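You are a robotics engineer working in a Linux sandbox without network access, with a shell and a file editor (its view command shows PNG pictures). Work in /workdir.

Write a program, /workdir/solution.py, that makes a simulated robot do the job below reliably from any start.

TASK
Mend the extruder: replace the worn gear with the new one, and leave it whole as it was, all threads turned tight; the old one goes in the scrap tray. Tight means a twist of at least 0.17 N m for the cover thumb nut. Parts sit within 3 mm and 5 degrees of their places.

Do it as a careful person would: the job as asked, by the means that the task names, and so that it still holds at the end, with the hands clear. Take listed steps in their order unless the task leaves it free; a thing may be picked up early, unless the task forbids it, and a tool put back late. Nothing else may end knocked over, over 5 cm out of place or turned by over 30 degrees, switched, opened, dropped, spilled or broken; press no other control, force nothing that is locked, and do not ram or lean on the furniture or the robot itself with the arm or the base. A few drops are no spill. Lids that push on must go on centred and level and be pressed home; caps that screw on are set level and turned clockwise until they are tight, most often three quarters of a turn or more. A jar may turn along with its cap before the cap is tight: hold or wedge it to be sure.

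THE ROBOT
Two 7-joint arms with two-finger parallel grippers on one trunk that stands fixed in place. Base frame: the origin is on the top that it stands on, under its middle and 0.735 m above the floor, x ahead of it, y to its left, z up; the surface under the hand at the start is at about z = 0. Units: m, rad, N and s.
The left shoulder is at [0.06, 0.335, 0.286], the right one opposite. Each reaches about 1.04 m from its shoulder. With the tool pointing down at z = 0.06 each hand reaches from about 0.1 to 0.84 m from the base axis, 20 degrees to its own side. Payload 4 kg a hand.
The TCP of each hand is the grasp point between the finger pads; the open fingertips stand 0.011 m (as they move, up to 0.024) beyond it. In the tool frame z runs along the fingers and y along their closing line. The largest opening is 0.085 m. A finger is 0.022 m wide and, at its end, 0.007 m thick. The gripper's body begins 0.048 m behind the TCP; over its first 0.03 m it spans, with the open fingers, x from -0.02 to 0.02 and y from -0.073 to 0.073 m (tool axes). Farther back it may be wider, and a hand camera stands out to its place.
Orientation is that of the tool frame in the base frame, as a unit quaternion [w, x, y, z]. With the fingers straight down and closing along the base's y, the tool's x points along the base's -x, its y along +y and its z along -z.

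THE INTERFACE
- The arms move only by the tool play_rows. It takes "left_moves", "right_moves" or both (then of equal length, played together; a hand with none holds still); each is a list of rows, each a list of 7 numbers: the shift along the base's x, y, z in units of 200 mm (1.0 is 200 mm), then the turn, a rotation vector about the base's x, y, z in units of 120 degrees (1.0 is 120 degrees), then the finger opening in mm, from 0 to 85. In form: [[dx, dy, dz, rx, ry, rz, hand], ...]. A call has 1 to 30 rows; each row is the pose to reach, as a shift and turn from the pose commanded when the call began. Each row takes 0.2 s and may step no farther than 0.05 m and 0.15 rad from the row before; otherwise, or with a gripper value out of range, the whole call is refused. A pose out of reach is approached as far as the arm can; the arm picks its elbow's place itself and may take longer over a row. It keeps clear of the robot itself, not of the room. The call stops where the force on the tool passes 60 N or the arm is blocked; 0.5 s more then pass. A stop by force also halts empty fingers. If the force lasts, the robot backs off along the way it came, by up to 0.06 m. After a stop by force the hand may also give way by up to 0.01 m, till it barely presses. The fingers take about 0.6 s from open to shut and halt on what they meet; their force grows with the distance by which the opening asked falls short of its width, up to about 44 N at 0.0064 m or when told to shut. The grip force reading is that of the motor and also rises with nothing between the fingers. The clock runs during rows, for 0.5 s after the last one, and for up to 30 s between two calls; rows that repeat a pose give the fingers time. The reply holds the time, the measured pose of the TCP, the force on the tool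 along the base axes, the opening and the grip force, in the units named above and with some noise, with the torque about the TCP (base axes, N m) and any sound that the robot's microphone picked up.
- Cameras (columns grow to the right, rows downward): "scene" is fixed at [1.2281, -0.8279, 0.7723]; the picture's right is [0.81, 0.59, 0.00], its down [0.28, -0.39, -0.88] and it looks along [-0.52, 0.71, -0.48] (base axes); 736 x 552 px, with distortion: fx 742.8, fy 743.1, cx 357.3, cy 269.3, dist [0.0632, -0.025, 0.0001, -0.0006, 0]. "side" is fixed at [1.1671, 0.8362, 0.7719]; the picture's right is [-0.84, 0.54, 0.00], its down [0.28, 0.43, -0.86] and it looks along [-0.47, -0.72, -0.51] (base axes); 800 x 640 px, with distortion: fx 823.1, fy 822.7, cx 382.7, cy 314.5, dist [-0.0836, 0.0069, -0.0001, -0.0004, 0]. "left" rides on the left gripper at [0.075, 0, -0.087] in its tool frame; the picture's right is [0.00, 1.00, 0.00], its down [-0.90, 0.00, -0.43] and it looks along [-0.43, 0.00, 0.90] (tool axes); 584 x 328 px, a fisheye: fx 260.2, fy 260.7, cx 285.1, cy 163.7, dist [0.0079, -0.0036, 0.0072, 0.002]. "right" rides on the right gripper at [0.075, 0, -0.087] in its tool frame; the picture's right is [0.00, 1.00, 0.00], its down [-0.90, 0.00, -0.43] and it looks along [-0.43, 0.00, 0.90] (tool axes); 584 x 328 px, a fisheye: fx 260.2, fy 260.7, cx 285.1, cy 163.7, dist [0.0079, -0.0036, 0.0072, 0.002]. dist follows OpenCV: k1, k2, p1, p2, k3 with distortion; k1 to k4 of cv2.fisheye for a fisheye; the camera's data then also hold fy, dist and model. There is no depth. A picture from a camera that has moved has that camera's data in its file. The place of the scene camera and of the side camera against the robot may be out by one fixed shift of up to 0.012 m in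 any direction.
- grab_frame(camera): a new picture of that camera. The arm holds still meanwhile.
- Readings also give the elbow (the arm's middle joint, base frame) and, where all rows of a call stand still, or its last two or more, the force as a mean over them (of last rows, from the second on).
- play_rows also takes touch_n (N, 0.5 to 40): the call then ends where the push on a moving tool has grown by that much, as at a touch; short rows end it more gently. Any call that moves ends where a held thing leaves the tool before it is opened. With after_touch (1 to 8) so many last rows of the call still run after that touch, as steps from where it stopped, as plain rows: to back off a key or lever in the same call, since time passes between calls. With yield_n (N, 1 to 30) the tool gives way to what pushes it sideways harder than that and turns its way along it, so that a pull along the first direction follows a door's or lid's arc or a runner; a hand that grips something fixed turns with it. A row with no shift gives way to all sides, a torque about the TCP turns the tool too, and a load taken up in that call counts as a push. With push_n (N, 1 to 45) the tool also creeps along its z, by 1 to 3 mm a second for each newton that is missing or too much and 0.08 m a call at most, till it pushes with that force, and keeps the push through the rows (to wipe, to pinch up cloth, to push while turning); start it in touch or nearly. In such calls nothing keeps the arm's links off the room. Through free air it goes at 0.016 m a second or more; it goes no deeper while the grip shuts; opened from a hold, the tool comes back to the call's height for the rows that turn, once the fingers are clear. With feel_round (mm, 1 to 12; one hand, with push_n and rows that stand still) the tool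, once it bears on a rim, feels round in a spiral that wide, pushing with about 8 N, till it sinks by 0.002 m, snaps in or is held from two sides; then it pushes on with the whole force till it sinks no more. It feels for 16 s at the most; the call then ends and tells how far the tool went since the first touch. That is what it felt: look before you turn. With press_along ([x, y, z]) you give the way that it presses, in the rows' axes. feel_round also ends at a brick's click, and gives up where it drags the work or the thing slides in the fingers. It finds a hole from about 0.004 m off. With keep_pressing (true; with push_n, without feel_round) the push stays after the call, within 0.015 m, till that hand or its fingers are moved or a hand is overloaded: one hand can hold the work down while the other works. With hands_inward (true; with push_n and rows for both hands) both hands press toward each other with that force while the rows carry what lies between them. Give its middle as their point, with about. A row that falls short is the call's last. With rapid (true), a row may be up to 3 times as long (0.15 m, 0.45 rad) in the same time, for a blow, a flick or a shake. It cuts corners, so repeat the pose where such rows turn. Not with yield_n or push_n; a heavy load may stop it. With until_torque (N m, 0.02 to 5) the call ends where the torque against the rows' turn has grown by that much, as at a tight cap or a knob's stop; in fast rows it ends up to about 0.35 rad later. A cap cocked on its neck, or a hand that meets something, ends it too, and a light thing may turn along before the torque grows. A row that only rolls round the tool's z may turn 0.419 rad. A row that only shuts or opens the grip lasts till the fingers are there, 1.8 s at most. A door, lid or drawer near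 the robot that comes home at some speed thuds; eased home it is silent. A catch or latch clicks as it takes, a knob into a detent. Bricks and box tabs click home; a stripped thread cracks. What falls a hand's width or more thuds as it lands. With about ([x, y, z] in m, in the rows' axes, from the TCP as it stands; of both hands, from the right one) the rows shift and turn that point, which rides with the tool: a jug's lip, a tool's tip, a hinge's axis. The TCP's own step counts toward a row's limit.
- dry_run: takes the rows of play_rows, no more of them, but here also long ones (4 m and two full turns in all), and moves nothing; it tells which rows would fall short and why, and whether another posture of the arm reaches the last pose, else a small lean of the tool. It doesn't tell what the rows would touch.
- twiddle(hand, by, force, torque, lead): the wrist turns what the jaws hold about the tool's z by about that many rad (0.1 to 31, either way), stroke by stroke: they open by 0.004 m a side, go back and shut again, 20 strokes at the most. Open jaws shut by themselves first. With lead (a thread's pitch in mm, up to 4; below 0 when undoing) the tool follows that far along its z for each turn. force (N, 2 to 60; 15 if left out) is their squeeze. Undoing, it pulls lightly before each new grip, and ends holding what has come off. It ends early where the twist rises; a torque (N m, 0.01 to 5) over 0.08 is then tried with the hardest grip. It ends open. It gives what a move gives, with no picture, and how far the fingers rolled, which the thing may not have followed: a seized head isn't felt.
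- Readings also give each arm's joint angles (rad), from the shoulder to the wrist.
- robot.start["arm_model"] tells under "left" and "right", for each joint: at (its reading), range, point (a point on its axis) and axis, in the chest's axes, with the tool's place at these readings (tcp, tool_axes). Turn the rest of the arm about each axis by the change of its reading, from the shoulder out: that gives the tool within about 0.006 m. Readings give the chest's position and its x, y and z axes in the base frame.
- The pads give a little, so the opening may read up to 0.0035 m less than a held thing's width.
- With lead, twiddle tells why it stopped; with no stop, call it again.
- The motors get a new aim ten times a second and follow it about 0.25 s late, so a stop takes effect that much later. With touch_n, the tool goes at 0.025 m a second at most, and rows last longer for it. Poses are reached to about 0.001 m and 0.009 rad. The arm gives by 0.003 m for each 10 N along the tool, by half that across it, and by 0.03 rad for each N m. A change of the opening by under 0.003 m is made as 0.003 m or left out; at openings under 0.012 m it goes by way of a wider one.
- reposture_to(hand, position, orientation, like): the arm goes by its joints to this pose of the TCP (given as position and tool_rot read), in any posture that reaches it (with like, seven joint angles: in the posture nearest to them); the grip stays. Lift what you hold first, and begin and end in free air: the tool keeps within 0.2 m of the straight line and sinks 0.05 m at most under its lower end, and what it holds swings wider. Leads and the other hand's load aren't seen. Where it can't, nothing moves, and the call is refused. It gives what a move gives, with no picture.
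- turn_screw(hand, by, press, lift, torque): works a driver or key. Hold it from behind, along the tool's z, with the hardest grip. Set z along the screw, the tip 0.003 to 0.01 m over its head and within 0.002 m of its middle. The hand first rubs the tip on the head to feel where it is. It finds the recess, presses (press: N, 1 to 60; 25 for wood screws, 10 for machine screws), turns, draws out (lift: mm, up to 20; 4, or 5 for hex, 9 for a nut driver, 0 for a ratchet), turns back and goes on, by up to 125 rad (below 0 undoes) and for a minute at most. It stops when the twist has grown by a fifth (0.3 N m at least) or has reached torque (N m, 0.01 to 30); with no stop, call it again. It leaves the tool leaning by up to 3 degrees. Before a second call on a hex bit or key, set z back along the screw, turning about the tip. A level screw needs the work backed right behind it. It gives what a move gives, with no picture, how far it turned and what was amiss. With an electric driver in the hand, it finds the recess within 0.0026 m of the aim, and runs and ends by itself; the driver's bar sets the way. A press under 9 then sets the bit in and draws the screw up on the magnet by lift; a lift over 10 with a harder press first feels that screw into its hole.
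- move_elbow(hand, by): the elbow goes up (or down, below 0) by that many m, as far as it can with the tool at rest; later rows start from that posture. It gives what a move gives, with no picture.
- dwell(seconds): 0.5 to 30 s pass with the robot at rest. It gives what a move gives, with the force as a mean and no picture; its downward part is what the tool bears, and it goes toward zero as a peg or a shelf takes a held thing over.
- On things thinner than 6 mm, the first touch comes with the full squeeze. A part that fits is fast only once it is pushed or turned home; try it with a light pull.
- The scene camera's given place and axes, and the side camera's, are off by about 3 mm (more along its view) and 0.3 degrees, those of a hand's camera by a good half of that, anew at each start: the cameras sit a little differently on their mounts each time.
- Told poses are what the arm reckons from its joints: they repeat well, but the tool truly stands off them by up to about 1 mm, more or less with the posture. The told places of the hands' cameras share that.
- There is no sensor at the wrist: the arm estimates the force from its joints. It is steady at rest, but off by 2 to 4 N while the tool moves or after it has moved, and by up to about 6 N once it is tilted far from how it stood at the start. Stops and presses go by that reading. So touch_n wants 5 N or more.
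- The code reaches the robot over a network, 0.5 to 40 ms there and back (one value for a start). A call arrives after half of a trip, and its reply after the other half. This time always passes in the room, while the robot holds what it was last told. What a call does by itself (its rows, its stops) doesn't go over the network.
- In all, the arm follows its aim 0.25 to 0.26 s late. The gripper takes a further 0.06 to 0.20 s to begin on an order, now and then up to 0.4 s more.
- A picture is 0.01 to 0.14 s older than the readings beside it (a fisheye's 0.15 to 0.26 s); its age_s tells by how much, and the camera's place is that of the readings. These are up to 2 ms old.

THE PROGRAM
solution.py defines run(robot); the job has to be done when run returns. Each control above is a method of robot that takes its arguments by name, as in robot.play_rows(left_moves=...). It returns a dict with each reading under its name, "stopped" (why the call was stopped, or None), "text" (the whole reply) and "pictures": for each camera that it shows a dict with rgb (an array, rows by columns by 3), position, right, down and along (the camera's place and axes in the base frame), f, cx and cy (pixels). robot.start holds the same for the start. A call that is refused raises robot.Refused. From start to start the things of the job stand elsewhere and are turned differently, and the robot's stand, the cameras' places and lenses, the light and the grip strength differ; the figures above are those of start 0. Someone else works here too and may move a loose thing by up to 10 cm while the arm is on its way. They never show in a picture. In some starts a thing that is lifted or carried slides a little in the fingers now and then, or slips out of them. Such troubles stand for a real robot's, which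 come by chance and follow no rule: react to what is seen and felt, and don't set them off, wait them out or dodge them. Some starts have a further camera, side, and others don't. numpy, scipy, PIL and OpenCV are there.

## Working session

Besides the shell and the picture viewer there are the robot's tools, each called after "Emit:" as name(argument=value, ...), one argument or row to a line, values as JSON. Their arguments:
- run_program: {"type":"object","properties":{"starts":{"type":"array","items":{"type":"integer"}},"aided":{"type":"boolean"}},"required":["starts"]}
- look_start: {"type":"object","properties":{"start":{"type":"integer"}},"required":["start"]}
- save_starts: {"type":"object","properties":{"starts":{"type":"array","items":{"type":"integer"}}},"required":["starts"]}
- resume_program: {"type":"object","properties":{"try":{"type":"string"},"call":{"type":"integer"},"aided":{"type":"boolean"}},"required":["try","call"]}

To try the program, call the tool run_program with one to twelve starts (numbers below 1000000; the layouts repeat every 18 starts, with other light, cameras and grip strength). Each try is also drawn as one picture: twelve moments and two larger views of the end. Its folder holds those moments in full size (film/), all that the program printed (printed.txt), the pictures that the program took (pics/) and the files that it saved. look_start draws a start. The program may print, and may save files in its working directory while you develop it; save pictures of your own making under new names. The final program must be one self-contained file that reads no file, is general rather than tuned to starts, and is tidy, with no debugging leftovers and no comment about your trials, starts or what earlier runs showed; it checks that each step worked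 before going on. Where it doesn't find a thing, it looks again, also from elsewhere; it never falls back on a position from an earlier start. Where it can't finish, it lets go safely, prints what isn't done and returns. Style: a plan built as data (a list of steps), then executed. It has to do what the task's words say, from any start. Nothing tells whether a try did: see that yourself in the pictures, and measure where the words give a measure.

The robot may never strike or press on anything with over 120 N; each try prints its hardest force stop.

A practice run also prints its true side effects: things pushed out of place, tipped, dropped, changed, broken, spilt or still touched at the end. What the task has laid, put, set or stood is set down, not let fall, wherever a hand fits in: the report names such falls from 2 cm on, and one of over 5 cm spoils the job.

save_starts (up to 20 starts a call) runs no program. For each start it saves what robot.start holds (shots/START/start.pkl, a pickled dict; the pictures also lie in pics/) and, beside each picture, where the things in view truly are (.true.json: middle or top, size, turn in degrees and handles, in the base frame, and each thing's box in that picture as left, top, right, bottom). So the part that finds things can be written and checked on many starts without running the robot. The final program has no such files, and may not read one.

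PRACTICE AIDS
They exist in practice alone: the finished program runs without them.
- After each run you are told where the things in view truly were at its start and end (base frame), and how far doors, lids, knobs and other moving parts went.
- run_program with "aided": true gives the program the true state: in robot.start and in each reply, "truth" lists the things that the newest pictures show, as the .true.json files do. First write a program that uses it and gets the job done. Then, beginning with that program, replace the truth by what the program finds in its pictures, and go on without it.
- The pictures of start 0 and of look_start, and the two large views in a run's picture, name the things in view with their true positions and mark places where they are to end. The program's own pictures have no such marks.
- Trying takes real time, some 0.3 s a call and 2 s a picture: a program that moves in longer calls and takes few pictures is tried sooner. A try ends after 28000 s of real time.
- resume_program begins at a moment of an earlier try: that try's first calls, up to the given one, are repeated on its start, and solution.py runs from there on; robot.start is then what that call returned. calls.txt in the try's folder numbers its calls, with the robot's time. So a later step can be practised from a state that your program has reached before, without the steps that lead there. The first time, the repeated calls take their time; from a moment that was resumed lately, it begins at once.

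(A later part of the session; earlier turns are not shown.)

Emit:
run_program(
  starts=[2016,2017,2018,2019,2020,2021,2022,2023,2024,2025,2026,2027],
)

```text
start 2016: the program ran to its end; ended at 821 s after 479 calls; force stops 0; side effects: none; picture: runs/031_start2016/film.png
truly, at the start (base frame, m): new gear middle [0.652, -0.092, 0.024], turned 102.0 degrees; idler arm middle [0.58, -0.049, 0.086], turned 90.0 degrees; shaft bearing middle [0.57, -0.07, 0.099], turned 90.0 degrees; gear cover middle [0.57, -0.07, 0.098], turned 90.0 degrees; cover thumb nut middle [0.57, -0.122, 0.108], turned 90.0 degrees; cover thumb nut middle [0.57, -0.018, 0.108], turned 90.0 degrees; worn gear middle [0.57, -0.07, 0.082], turned 90.0 degrees; extruder scrap top [0.645, 0.155, 0.015], turned 90.0 degrees; leaflet middle [0.291, -0.098, 0.133], turned 94.0 degrees; extruder body middle [0.57, -0.07, 0.059], turned 90.0 degrees; extruder service board middle [0.57, -0.07, 0.011], turned 90.0 degrees; scrap tray middle [0.645, 0.155, 0.023], turned 90.0 degrees
truly, at the end (base frame, m): new gear middle [0.569, -0.069, 0.082], turned 163.0 degrees; idler arm middle [0.579, -0.048, 0.086], turned 91.0 degrees; shaft bearing middle [0.569, -0.069, 0.099], turned 90.0 degrees; gear cover middle [0.57, -0.069, 0.098], turned 90.0 degrees; cover thumb nut middle [0.569, -0.121, 0.108], turned 81.0 degrees; cover thumb nut middle [0.569, -0.017, 0.108], turned 90.0 degrees; worn gear middle [0.645, 0.155, 0.028], turned 143.0 degrees; extruder scrap top [0.645, 0.155, 0.015], turned 90.0 degrees; leaflet middle [0.291, -0.098, 0.133], turned 94.0 degrees; scrap tray middle [0.645, 0.155, 0.023], turned 90.0 degrees
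The extruder is whole again with its new gear, and the worn gear is in the tray.

start 2017: the program ran to its end; ended at 874 s after 494 calls; force stops 0; side effects: none; picture: runs/031_start2017/film.png
truly, at the start (base frame, m): new gear middle [0.472, -0.012, 0.024], turned -68.0 degrees; idler arm middle [0.58, -0.049, 0.086], turned 90.0 degrees; shaft bearing middle [0.57, -0.07, 0.099], turned 90.0 degrees; gear cover middle [0.57, -0.07, 0.098], turned 90.0 degrees; cover thumb nut middle [0.57, -0.122, 0.108], turned 90.0 degrees; cover thumb nut middle [0.57, -0.018, 0.108], turned 90.0 degrees; worn gear middle [0.57, -0.07, 0.082], turned 90.0 degrees; extruder scrap top [0.645, 0.155, 0.015], turned 90.0 degrees; extruder body middle [0.57, -0.07, 0.059], turned 90.0 degrees; leaflet middle [0.282, -0.069, 0.133], turned 88.0 degrees; extruder service board middle [0.57, -0.07, 0.011], turned 90.0 degrees; scrap tray middle [0.645, 0.155, 0.023], turned 90.0 degrees
truly, at the end (base frame, m): new gear middle [0.57, -0.071, 0.082], turned -72.0 degrees; idler arm middle [0.58, -0.05, 0.086], turned 90.0 degrees; shaft bearing middle [0.57, -0.071, 0.099], turned 91.0 degrees; gear cover middle [0.571, -0.072, 0.098], turned 90.0 degrees; cover thumb nut middle [0.57, -0.123, 0.108], turned 91.0 degrees; cover thumb nut middle [0.57, -0.019, 0.108], turned 84.0 degrees; worn gear middle [0.644, 0.157, 0.028], turned 140.0 degrees; extruder scrap top [0.645, 0.155, 0.015], turned 90.0 degrees; leaflet middle [0.282, -0.069, 0.133], turned 88.0 degrees; scrap tray middle [0.645, 0.155, 0.023], turned 90.0 degrees
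The extruder is whole again with its new gear, and the worn gear is in the tray.

start 2018: the program ran to its end; ended at 874 s after 500 calls; force stops 0; side effects: none; picture: runs/031_start2018/film.png
truly, at the start (base frame, m): new gear middle [0.51, 0.254, 0.024], turned -136.0 degrees; idler arm middle [0.579, 0.051, 0.086], turned 90.0 degrees; shaft bearing middle [0.57, 0.03, 0.099], turned 90.0 degrees; gear cover middle [0.57, 0.03, 0.098], turned 90.0 degrees; cover thumb nut middle [0.57, -0.022, 0.108], turned 90.0 degrees; cover thumb nut middle [0.57, 0.082, 0.108], turned 90.0 degrees; worn gear middle [0.57, 0.03, 0.082], turned 90.0 degrees; extruder scrap top [0.645, 0.255, 0.015], turned 90.0 degrees; leaflet middle [0.293, 0.049, 0.133], turned 93.0 degrees; scrap tray middle [0.645, 0.255, 0.023], turned 90.0 degrees; extruder body middle [0.57, 0.03, 0.059], turned 90.0 degrees; extruder service board middle [0.57, 0.03, 0.011], turned 90.0 degrees
truly, at the end (base frame, m): new gear middle [0.57, 0.03, 0.082], turned -126.0 degrees; idler arm middle [0.58, 0.05, 0.086], turned 89.0 degrees; shaft bearing middle [0.57, 0.03, 0.099], turned 104.0 degrees; gear cover middle [0.569, 0.03, 0.098], turned 89.0 degrees; cover thumb nut middle [0.569, -0.022, 0.108], turned 89.0 degrees; cover thumb nut middle [0.57, 0.082, 0.108], turned 90.0 degrees; worn gear middle [0.644, 0.254, 0.028], turned 137.0 degrees; extruder scrap top [0.645, 0.255, 0.015], turned 90.0 degrees; scrap tray middle [0.645, 0.255, 0.023], turned 90.0 degrees; leaflet middle [0.293, 0.049, 0.133], turned 93.0 degrees
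The extruder is whole again with its new gear, and the worn gear is in the tray.

start 2019: the program ran to its end; ended at 815 s after 466 calls; force stops 0; side effects: none; picture: runs/031_start2019/film.png
truly, at the start (base frame, m): new gear middle [0.417, 0.028, 0.024], turned 160.0 degrees; idler arm middle [0.529, 0.001, 0.086], turned 90.0 degrees; shaft bearing middle [0.52, -0.02, 0.099], turned 90.0 degrees; gear cover middle [0.52, -0.02, 0.098], turned 90.0 degrees; cover thumb nut middle [0.52, -0.072, 0.108], turned 90.0 degrees; cover thumb nut middle [0.52, 0.032, 0.108], turned 90.0 degrees; worn gear middle [0.52, -0.02, 0.082], turned 90.0 degrees; extruder scrap top [0.446, 0.157, 0.015], turned -82.0 degrees; extruder body middle [0.52, -0.02, 0.059], turned 90.0 degrees; scrap tray middle [0.446, 0.157, 0.023], turned -82.0 degrees; extruder service board middle [0.52, -0.02, 0.011], turned 90.0 degrees; leaflet middle [0.225, -0.001, 0.133], turned 82.0 degrees
truly, at the end (base frame, m): new gear middle [0.52, -0.021, 0.082], turned 164.0 degrees; idler arm middle [0.529, 0.0, 0.086], turned 91.0 degrees; shaft bearing middle [0.52, -0.021, 0.099], turned 91.0 degrees; gear cover middle [0.52, -0.021, 0.098], turned 91.0 degrees; cover thumb nut middle [0.521, -0.073, 0.108], turned 82.0 degrees; cover thumb nut middle [0.52, 0.031, 0.108], turned 107.0 degrees; worn gear middle [0.448, 0.157, 0.028], turned 44.0 degrees; extruder scrap top [0.446, 0.157, 0.015], turned -82.0 degrees; scrap tray middle [0.446, 0.157, 0.023], turned -82.0 degrees
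The extruder is whole again with its new gear, and the worn gear is in the tray.

start 2020: the program ran to its end; ended at 844 s after 487 calls; force stops 0; side effects: none; picture: runs/031_start2020/film.png
truly, at the start (base frame, m): new gear middle [0.565, 0.11, 0.024], turned 1.0 degrees; idler arm middle [0.58, -0.049, 0.086], turned 90.0 degrees; shaft bearing middle [0.57, -0.07, 0.099], turned 90.0 degrees; gear cover middle [0.57, -0.07, 0.098], turned 90.0 degrees; cover thumb nut middle [0.57, -0.122, 0.108], turned 90.0 degrees; cover thumb nut middle [0.57, -0.018, 0.108], turned 90.0 degrees; worn gear middle [0.57, -0.07, 0.082], turned 90.0 degrees; extruder scrap top [0.645, 0.155, 0.015], turned 90.0 degrees; extruder body middle [0.57, -0.07, 0.059], turned 90.0 degrees; leaflet middle [0.271, -0.097, 0.133], turned 99.0 degrees; extruder service board middle [0.57, -0.07, 0.011], turned 90.0 degrees; scrap tray middle [0.645, 0.155, 0.023], turned 90.0 degrees
truly, at the end (base frame, m): new gear middle [0.57, -0.072, 0.082], turned 36.0 degrees; idler arm middle [0.579, -0.051, 0.086], turned 90.0 degrees; shaft bearing middle [0.57, -0.072, 0.099], turned 106.0 degrees; gear cover middle [0.57, -0.072, 0.098], turned 90.0 degrees; cover thumb nut middle [0.57, -0.124, 0.108], turned 86.0 degrees; cover thumb nut middle [0.57, -0.02, 0.108], turned 110.0 degrees; worn gear middle [0.646, 0.155, 0.028], turned 30.0 degrees; extruder scrap top [0.645, 0.155, 0.015], turned 90.0 degrees; leaflet middle [0.271, -0.097, 0.133], turned 99.0 degrees; scrap tray middle [0.645, 0.155, 0.023], turned 90.0 degrees
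install bearing: the fingers did not get hold of the bearing
The extruder is whole again with its new gear, and the worn gear is in the tray.

start 2021: the program ran to its end; ended at 846 s after 486 calls; force stops 0; side effects: none; picture: runs/031_start2021/film.png
truly, at the start (base frame, m): new gear middle [0.517, 0.047, 0.024], turned 77.0 degrees; idler arm middle [0.58, -0.099, 0.086], turned 90.0 degrees; shaft bearing middle [0.57, -0.12, 0.099], turned 90.0 degrees; gear cover middle [0.57, -0.12, 0.098], turned 90.0 degrees; cover thumb nut middle [0.57, -0.172, 0.108], turned 90.0 degrees; cover thumb nut middle [0.57, -0.068, 0.108], turned 90.0 degrees; worn gear middle [0.57, -0.12, 0.082], turned 90.0 degrees; extruder scrap top [0.645, 0.105, 0.015], turned 90.0 degrees; extruder body middle [0.57, -0.12, 0.059], turned 90.0 degrees; extruder service board middle [0.57, -0.12, 0.011], turned 90.0 degrees; leaflet middle [0.287, -0.107, 0.133], turned 95.0 degrees; scrap tray middle [0.645, 0.105, 0.023], turned 90.0 degrees
truly, at the end (base frame, m): new gear middle [0.57, -0.121, 0.082], turned 72.0 degrees; idler arm middle [0.579, -0.1, 0.086], turned 90.0 degrees; shaft bearing middle [0.57, -0.121, 0.099], turned 89.0 degrees; gear cover middle [0.571, -0.121, 0.098], turned 90.0 degrees; cover thumb nut middle [0.57, -0.173, 0.108], turned 93.0 degrees; cover thumb nut middle [0.57, -0.069, 0.108], turned 87.0 degrees; worn gear middle [0.647, 0.103, 0.028], turned 154.0 degrees; extruder scrap top [0.645, 0.105, 0.015], turned 90.0 degrees; leaflet middle [0.287, -0.107, 0.133], turned 95.0 degrees; extruder body middle [0.57, -0.121, 0.059], turned 90.0 degrees; extruder service board middle [0.571, -0.12, 0.011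], turned 90.0 degrees
The extruder is whole again with its new gear, and the worn gear is in the tray.

start 2022: the program ran to its end; ended at 848 s after 484 calls; force stops 0; side effects: none; picture: runs/031_start2022/film.png
truly, at the start (base frame, m): new gear middle [0.49, 0.157, 0.024], turned 36.0 degrees; idler arm middle [0.529, 0.001, 0.086], turned 90.0 degrees; shaft bearing middle [0.52, -0.02, 0.099], turned 90.0 degrees; gear cover middle [0.52, -0.02, 0.098], turned 90.0 degrees; cover thumb nut middle [0.52, -0.072, 0.108], turned 90.0 degrees; cover thumb nut middle [0.52, 0.032, 0.108], turned 90.0 degrees; worn gear middle [0.52, -0.02, 0.082], turned 90.0 degrees; extruder scrap top [0.595, 0.205, 0.015], turned 90.0 degrees; scrap tray middle [0.595, 0.205, 0.023], turned 90.0 degrees; leaflet middle [0.213, 0.009, 0.133], turned 91.0 degrees; extruder body middle [0.52, -0.02, 0.059], turned 90.0 degrees; extruder service board middle [0.52, -0.02, 0.011], turned 90.0 degrees
truly, at the end (base frame, m): new gear middle [0.519, -0.021, 0.082], turned 37.0 degrees; idler arm middle [0.528, 0.001, 0.086], turned 90.0 degrees; shaft bearing middle [0.519, -0.02, 0.099], turned 89.0 degrees; gear cover middle [0.518, -0.021, 0.098], turned 91.0 degrees; cover thumb nut middle [0.519, -0.072, 0.108], turned 80.0 degrees; cover thumb nut middle [0.518, 0.032, 0.108], turned 94.0 degrees; worn gear middle [0.598, 0.205, 0.028], turned 141.0 degrees; extruder scrap top [0.595, 0.205, 0.015], turned 90.0 degrees; scrap tray middle [0.595, 0.205, 0.023], turned 90.0 degrees
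The extruder is whole again with its new gear, and the worn gear is in the tray.

start 2023: the program ran to its end; ended at 824 s after 483 calls; force stops 0; side effects: none; picture: runs/031_start2023/film.png
truly, at the start (base frame, m): new gear middle [0.467, 0.041, 0.024], turned 147.0 degrees; idler arm middle [0.58, -0.049, 0.086], turned 90.0 degrees; shaft bearing middle [0.57, -0.07, 0.099], turned 90.0 degrees; gear cover middle [0.57, -0.07, 0.098], turned 90.0 degrees; cover thumb nut middle [0.57, -0.122, 0.108], turned 90.0 degrees; cover thumb nut middle [0.57, -0.018, 0.108], turned 90.0 degrees; worn gear middle [0.57, -0.07, 0.082], turned 90.0 degrees; extruder scrap top [0.645, 0.155, 0.015], turned 90.0 degrees; leaflet middle [0.271, -0.087, 0.133], turned 90.0 degrees; scrap tray middle [0.645, 0.155, 0.023], turned 90.0 degrees; extruder body middle [0.57, -0.07, 0.059], turned 90.0 degrees; extruder service board middle [0.57, -0.07, 0.011], turned 90.0 degrees
truly, at the end (base frame, m): new gear middle [0.569, -0.069, 0.082], turned 145.0 degrees; idler arm middle [0.579, -0.048, 0.086], turned 90.0 degrees; shaft bearing middle [0.569, -0.069, 0.099], turned 91.0 degrees; gear cover middle [0.569, -0.069, 0.098], turned 90.0 degrees; cover thumb nut middle [0.569, -0.121, 0.108], turned 89.0 degrees; cover thumb nut middle [0.569, -0.017, 0.108], turned 107.0 degrees; worn gear middle [0.645, 0.154, 0.028], turned 143.0 degrees; extruder scrap top [0.646, 0.156, 0.015], turned 90.0 degrees; leaflet middle [0.271, -0.087, 0.133], turned 90.0 degrees; scrap tray middle [0.646, 0.156, 0.023], turned 90.0 degrees
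The extruder is whole again with its new gear, and the worn gear is in the tray.

start 2024: the program ran to its end; ended at 845 s after 487 calls; force stops 0; side effects: none; picture: runs/031_start2024/film.png
truly, at the start (base frame, m): new gear middle [0.462, -0.01, 0.024], turned 147.0 degrees; idler arm middle [0.58, -0.099, 0.086], turned 90.0 degrees; shaft bearing middle [0.57, -0.12, 0.099], turned 90.0 degrees; gear cover middle [0.57, -0.12, 0.098], turned 90.0 degrees; cover thumb nut middle [0.57, -0.172, 0.108], turned 90.0 degrees; cover thumb nut middle [0.57, -0.068, 0.108], turned 90.0 degrees; worn gear middle [0.57, -0.12, 0.082], turned 90.0 degrees; extruder scrap top [0.645, 0.105, 0.015], turned 90.0 degrees; extruder body middle [0.57, -0.12, 0.059], turned 90.0 degrees; extruder service board middle [0.57, -0.12, 0.011], turned 90.0 degrees; leaflet middle [0.275, -0.099, 0.133], turned 88.0 degrees; scrap tray middle [0.645, 0.105, 0.023], turned 90.0 degrees
truly, at the end (base frame, m): new gear middle [0.57, -0.12, 0.082], turned 146.0 degrees; idler arm middle [0.579, -0.1, 0.086], turned 91.0 degrees; shaft bearing middle [0.57, -0.121, 0.099], turned 97.0 degrees; gear cover middle [0.57, -0.12, 0.098], turned 91.0 degrees; cover thumb nut middle [0.57, -0.173, 0.108], turned 82.0 degrees; cover thumb nut middle [0.569, -0.069, 0.108], turned 94.0 degrees; worn gear middle [0.648, 0.107, 0.028], turned 36.0 degrees; extruder scrap top [0.645, 0.105, 0.015], turned 90.0 degrees; leaflet middle [0.275, -0.099, 0.133], turned 88.0 degrees; extruder body middle [0.57, -0.121, 0.059], turned 91.0 degrees; extruder service board middle [0.57, -0.12, 0.011], turned 90.0 degrees
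The extruder is whole again with its new gear, and the worn gear is in the tray.

start 2025: the program ran to its end; ended at 791 s after 460 calls; force stops 0; side effects: none; picture: runs/031_start2025/film.png
truly, at the start (base frame, m): new gear middle [0.476, -0.088, 0.024], turned -36.0 degrees; idler arm middle [0.58, -0.049, 0.086], turned 90.0 degrees; shaft bearing middle [0.57, -0.07, 0.099], turned 90.0 degrees; gear cover middle [0.57, -0.07, 0.098], turned 90.0 degrees; cover thumb nut middle [0.57, -0.122, 0.108], turned 90.0 degrees; cover thumb nut middle [0.57, -0.018, 0.108], turned 90.0 degrees; worn gear middle [0.57, -0.07, 0.082], turned 90.0 degrees; extruder scrap top [0.545, 0.126, 0.015], turned 149.0 degrees; leaflet middle [0.261, -0.091, 0.133], turned 92.0 degrees; extruder body middle [0.57, -0.07, 0.059], turned 90.0 degrees; extruder service board middle [0.57, -0.07, 0.011], turned 90.0 degrees; scrap tray middle [0.545, 0.126, 0.023], turned 149.0 degrees
truly, at the end (base frame, m): new gear middle [0.569, -0.071, 0.082], turned -35.0 degrees; idler arm middle [0.578, -0.05, 0.086], turned 90.0 degrees; shaft bearing middle [0.569, -0.071, 0.099], turned 90.0 degrees; gear cover middle [0.569, -0.071, 0.098], turned 90.0 degrees; cover thumb nut middle [0.569, -0.123, 0.108], turned 88.0 degrees; cover thumb nut middle [0.569, -0.019, 0.108], turned 94.0 degrees; worn gear middle [0.545, 0.127, 0.028], turned 95.0 degrees; extruder scrap top [0.545, 0.126, 0.015], turned 149.0 degrees; leaflet middle [0.261, -0.091, 0.133], turned 92.0 degrees; scrap tray middle [0.545, 0.126, 0.023], turned 149.0 degrees
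The extruder is whole again with its new gear, and the worn gear is in the tray.

start 2026: the program ran to its end; ended at 832 s after 480 calls; force stops 0; side effects: none; picture: runs/031_start2026/film.png
truly, at the start (base frame, m): new gear middle [0.462, -0.02, 0.024], turned -156.0 degrees; idler arm middle [0.58, -0.099, 0.086], turned 90.0 degrees; shaft bearing middle [0.57, -0.12, 0.099], turned 90.0 degrees; gear cover middle [0.57, -0.12, 0.098], turned 90.0 degrees; cover thumb nut middle [0.57, -0.172, 0.108], turned 90.0 degrees; cover thumb nut middle [0.57, -0.068, 0.108], turned 90.0 degrees; worn gear middle [0.57, -0.12, 0.082], turned 90.0 degrees; extruder scrap top [0.573, 0.082, 0.015], turned 106.0 degrees; scrap tray middle [0.573, 0.082, 0.023], turned 106.0 degrees; leaflet middle [0.296, -0.137, 0.133], turned 90.0 degrees; extruder body middle [0.57, -0.12, 0.059], turned 90.0 degrees; extruder service board middle [0.57, -0.12, 0.011], turned 90.0 degrees
truly, at the end (base frame, m): new gear middle [0.57, -0.12, 0.082], turned -90.0 degrees; idler arm middle [0.579, -0.099, 0.086], turned 90.0 degrees; shaft bearing middle [0.57, -0.12, 0.099], turned 90.0 degrees; gear cover middle [0.57, -0.12, 0.098], turned 90.0 degrees; cover thumb nut middle [0.569, -0.172, 0.108], turned 80.0 degrees; cover thumb nut middle [0.57, -0.068, 0.108], turned 106.0 degrees; worn gear middle [0.573, 0.082, 0.028], turned 52.0 degrees; extruder scrap top [0.573, 0.082, 0.015], turned 106.0 degrees; leaflet middle [0.296, -0.137, 0.133], turned 90.0 degrees; extruder body middle [0.569, -0.12, 0.059], turned 90.0 degrees; extruder service board middle [0.57, -0.12, 0.011], turned 90.0 degrees
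install new gear: the fingers did not get hold of the new gear
The extruder is whole again with its new gear, and the worn gear is in the tray.

start 2027: the program ran to its end; ended at 3561 s after 1958 calls; force stops 0; side effects: none; picture: runs/031_start2027/film.png
truly, at the start (base frame, m): new gear middle [0.47, -0.12, 0.024], turned 94.0 degrees; idler arm middle [0.58, -0.049, 0.086], turned 90.0 degrees; shaft bearing middle [0.57, -0.07, 0.099], turned 90.0 degrees; gear cover middle [0.57, -0.07, 0.098], turned 90.0 degrees; cover thumb nut middle [0.57, -0.122, 0.108], turned 90.0 degrees; cover thumb nut middle [0.57, -0.018, 0.108], turned 90.0 degrees; worn gear middle [0.57, -0.07, 0.082], turned 90.0 degrees; extruder scrap top [0.542, 0.114, 0.015], turned -118.0 degrees; scrap tray middle [0.542, 0.114, 0.023], turned -118.0 degrees; leaflet middle [0.266, -0.084, 0.133], turned 90.0 degrees; extruder body middle [0.57, -0.07, 0.059], turned 90.0 degrees; extruder service board middle [0.57, -0.07, 0.011], turned 90.0 degrees
truly, at the end (base frame, m): new gear middle [0.569, -0.077, 0.082], turned 89.0 degrees; idler arm middle [0.578, -0.057, 0.086], turned 89.0 degrees; shaft bearing middle [0.569, -0.077, 0.099], turned 89.0 degrees; gear cover middle [0.569, -0.077, 0.098], turned 89.0 degrees; cover thumb nut middle [0.579, -0.127, 0.113], turned 92.0 degrees; cover thumb nut middle [0.492, 0.034, 0.018], turned 15.0 degrees; worn gear middle [0.541, 0.115, 0.028], turned 116.0 degrees; extruder scrap top [0.542, 0.115, 0.015], turned -118.0 degrees; leaflet middle [0.266, -0.084, 0.133], turned 90.0 degrees; scrap tray middle [0.542, 0.115, 0.023], turned -118.0 degrees; extruder body middle [0.569, -0.077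, 0.059], turned 89.0 degrees
remove first nut: the first nut does not come undone
remove first nut: the first nut is not in its seat
check cover: the cover does not lie in its place
remove second nut: the second nut does not come undone
start thread first nut: there is no room for the fingers round the first nut
tighten first nut: the first nut does not come undone
tighten first nut: the first nut went tight before it was down
tighten first nut: the first nut did not go into its seat
tighten first nut: the first nut is not in its seat
tighten first nut: the first nut is nowhere to be seen
tighten first nut: the first nut is nowhere to be seen
tighten first nut: the first nut is nowhere to be seen
Not done: tighten first nut, check cover, start thread second nut, tighten second nut, inspect
```

```bash
cd /workdir; ls; ls runs | tail -15; ls runs/031_start2027 | head -30; wc -l src/*; cat dev/lg
```

```text
__pycache__
build.sh
dev
pics
runs
shots
solution.py
src
src_v018
src_v021
src_v030
start0
v
029_start6
029_start7
030_start13
031_start2016
031_start2017
031_start2018
031_start2019
031_start2020
031_start2021
031_start2022
031_start2023
031_start2024
031_start2025
031_start2026
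031_start2027
calls.txt
film
film.png
log.txt
p001.pkl
p002.pkl
p003.pkl
p004.pkl
p005.pkl
p006.pkl
p007.pkl
p008.pkl
p009.pkl
p010.pkl
p011.pkl
p012.pkl
p013.pkl
p014.pkl
p015.pkl
p016.pkl
p017.pkl
p018.pkl
p019.pkl
p020.pkl
p021.pkl
p022.pkl
p023.pkl
p024.pkl
p025.pkl
p026.pkl
  121 src/a_head.py
  230 src/b_parts.py
  219 src/c_view.py
  225 src/d_arm.py
  667 src/e_job.py
   73 src/z_dev.py
 1535 total
#!/bin/bash
# lg run from to
awk -v a=$2 -v b=$3 '{ if (match($0,/^  #[0-9]+/)) n=substr($0,4,RLENGTH-3)+0; if (n>=a && n<=b) print }' /workdir/runs/$1/log.txt | sed 's/; the commanded.*//; s/ t=[0-9.]*//; s/ tilt0\.[0-4]//g; s/move<//; s/stopped in row/row/; s/ (right hand)//; s/ was (.*//; '"s/'touch_n': //" | cut -c1-${4:-170}
```

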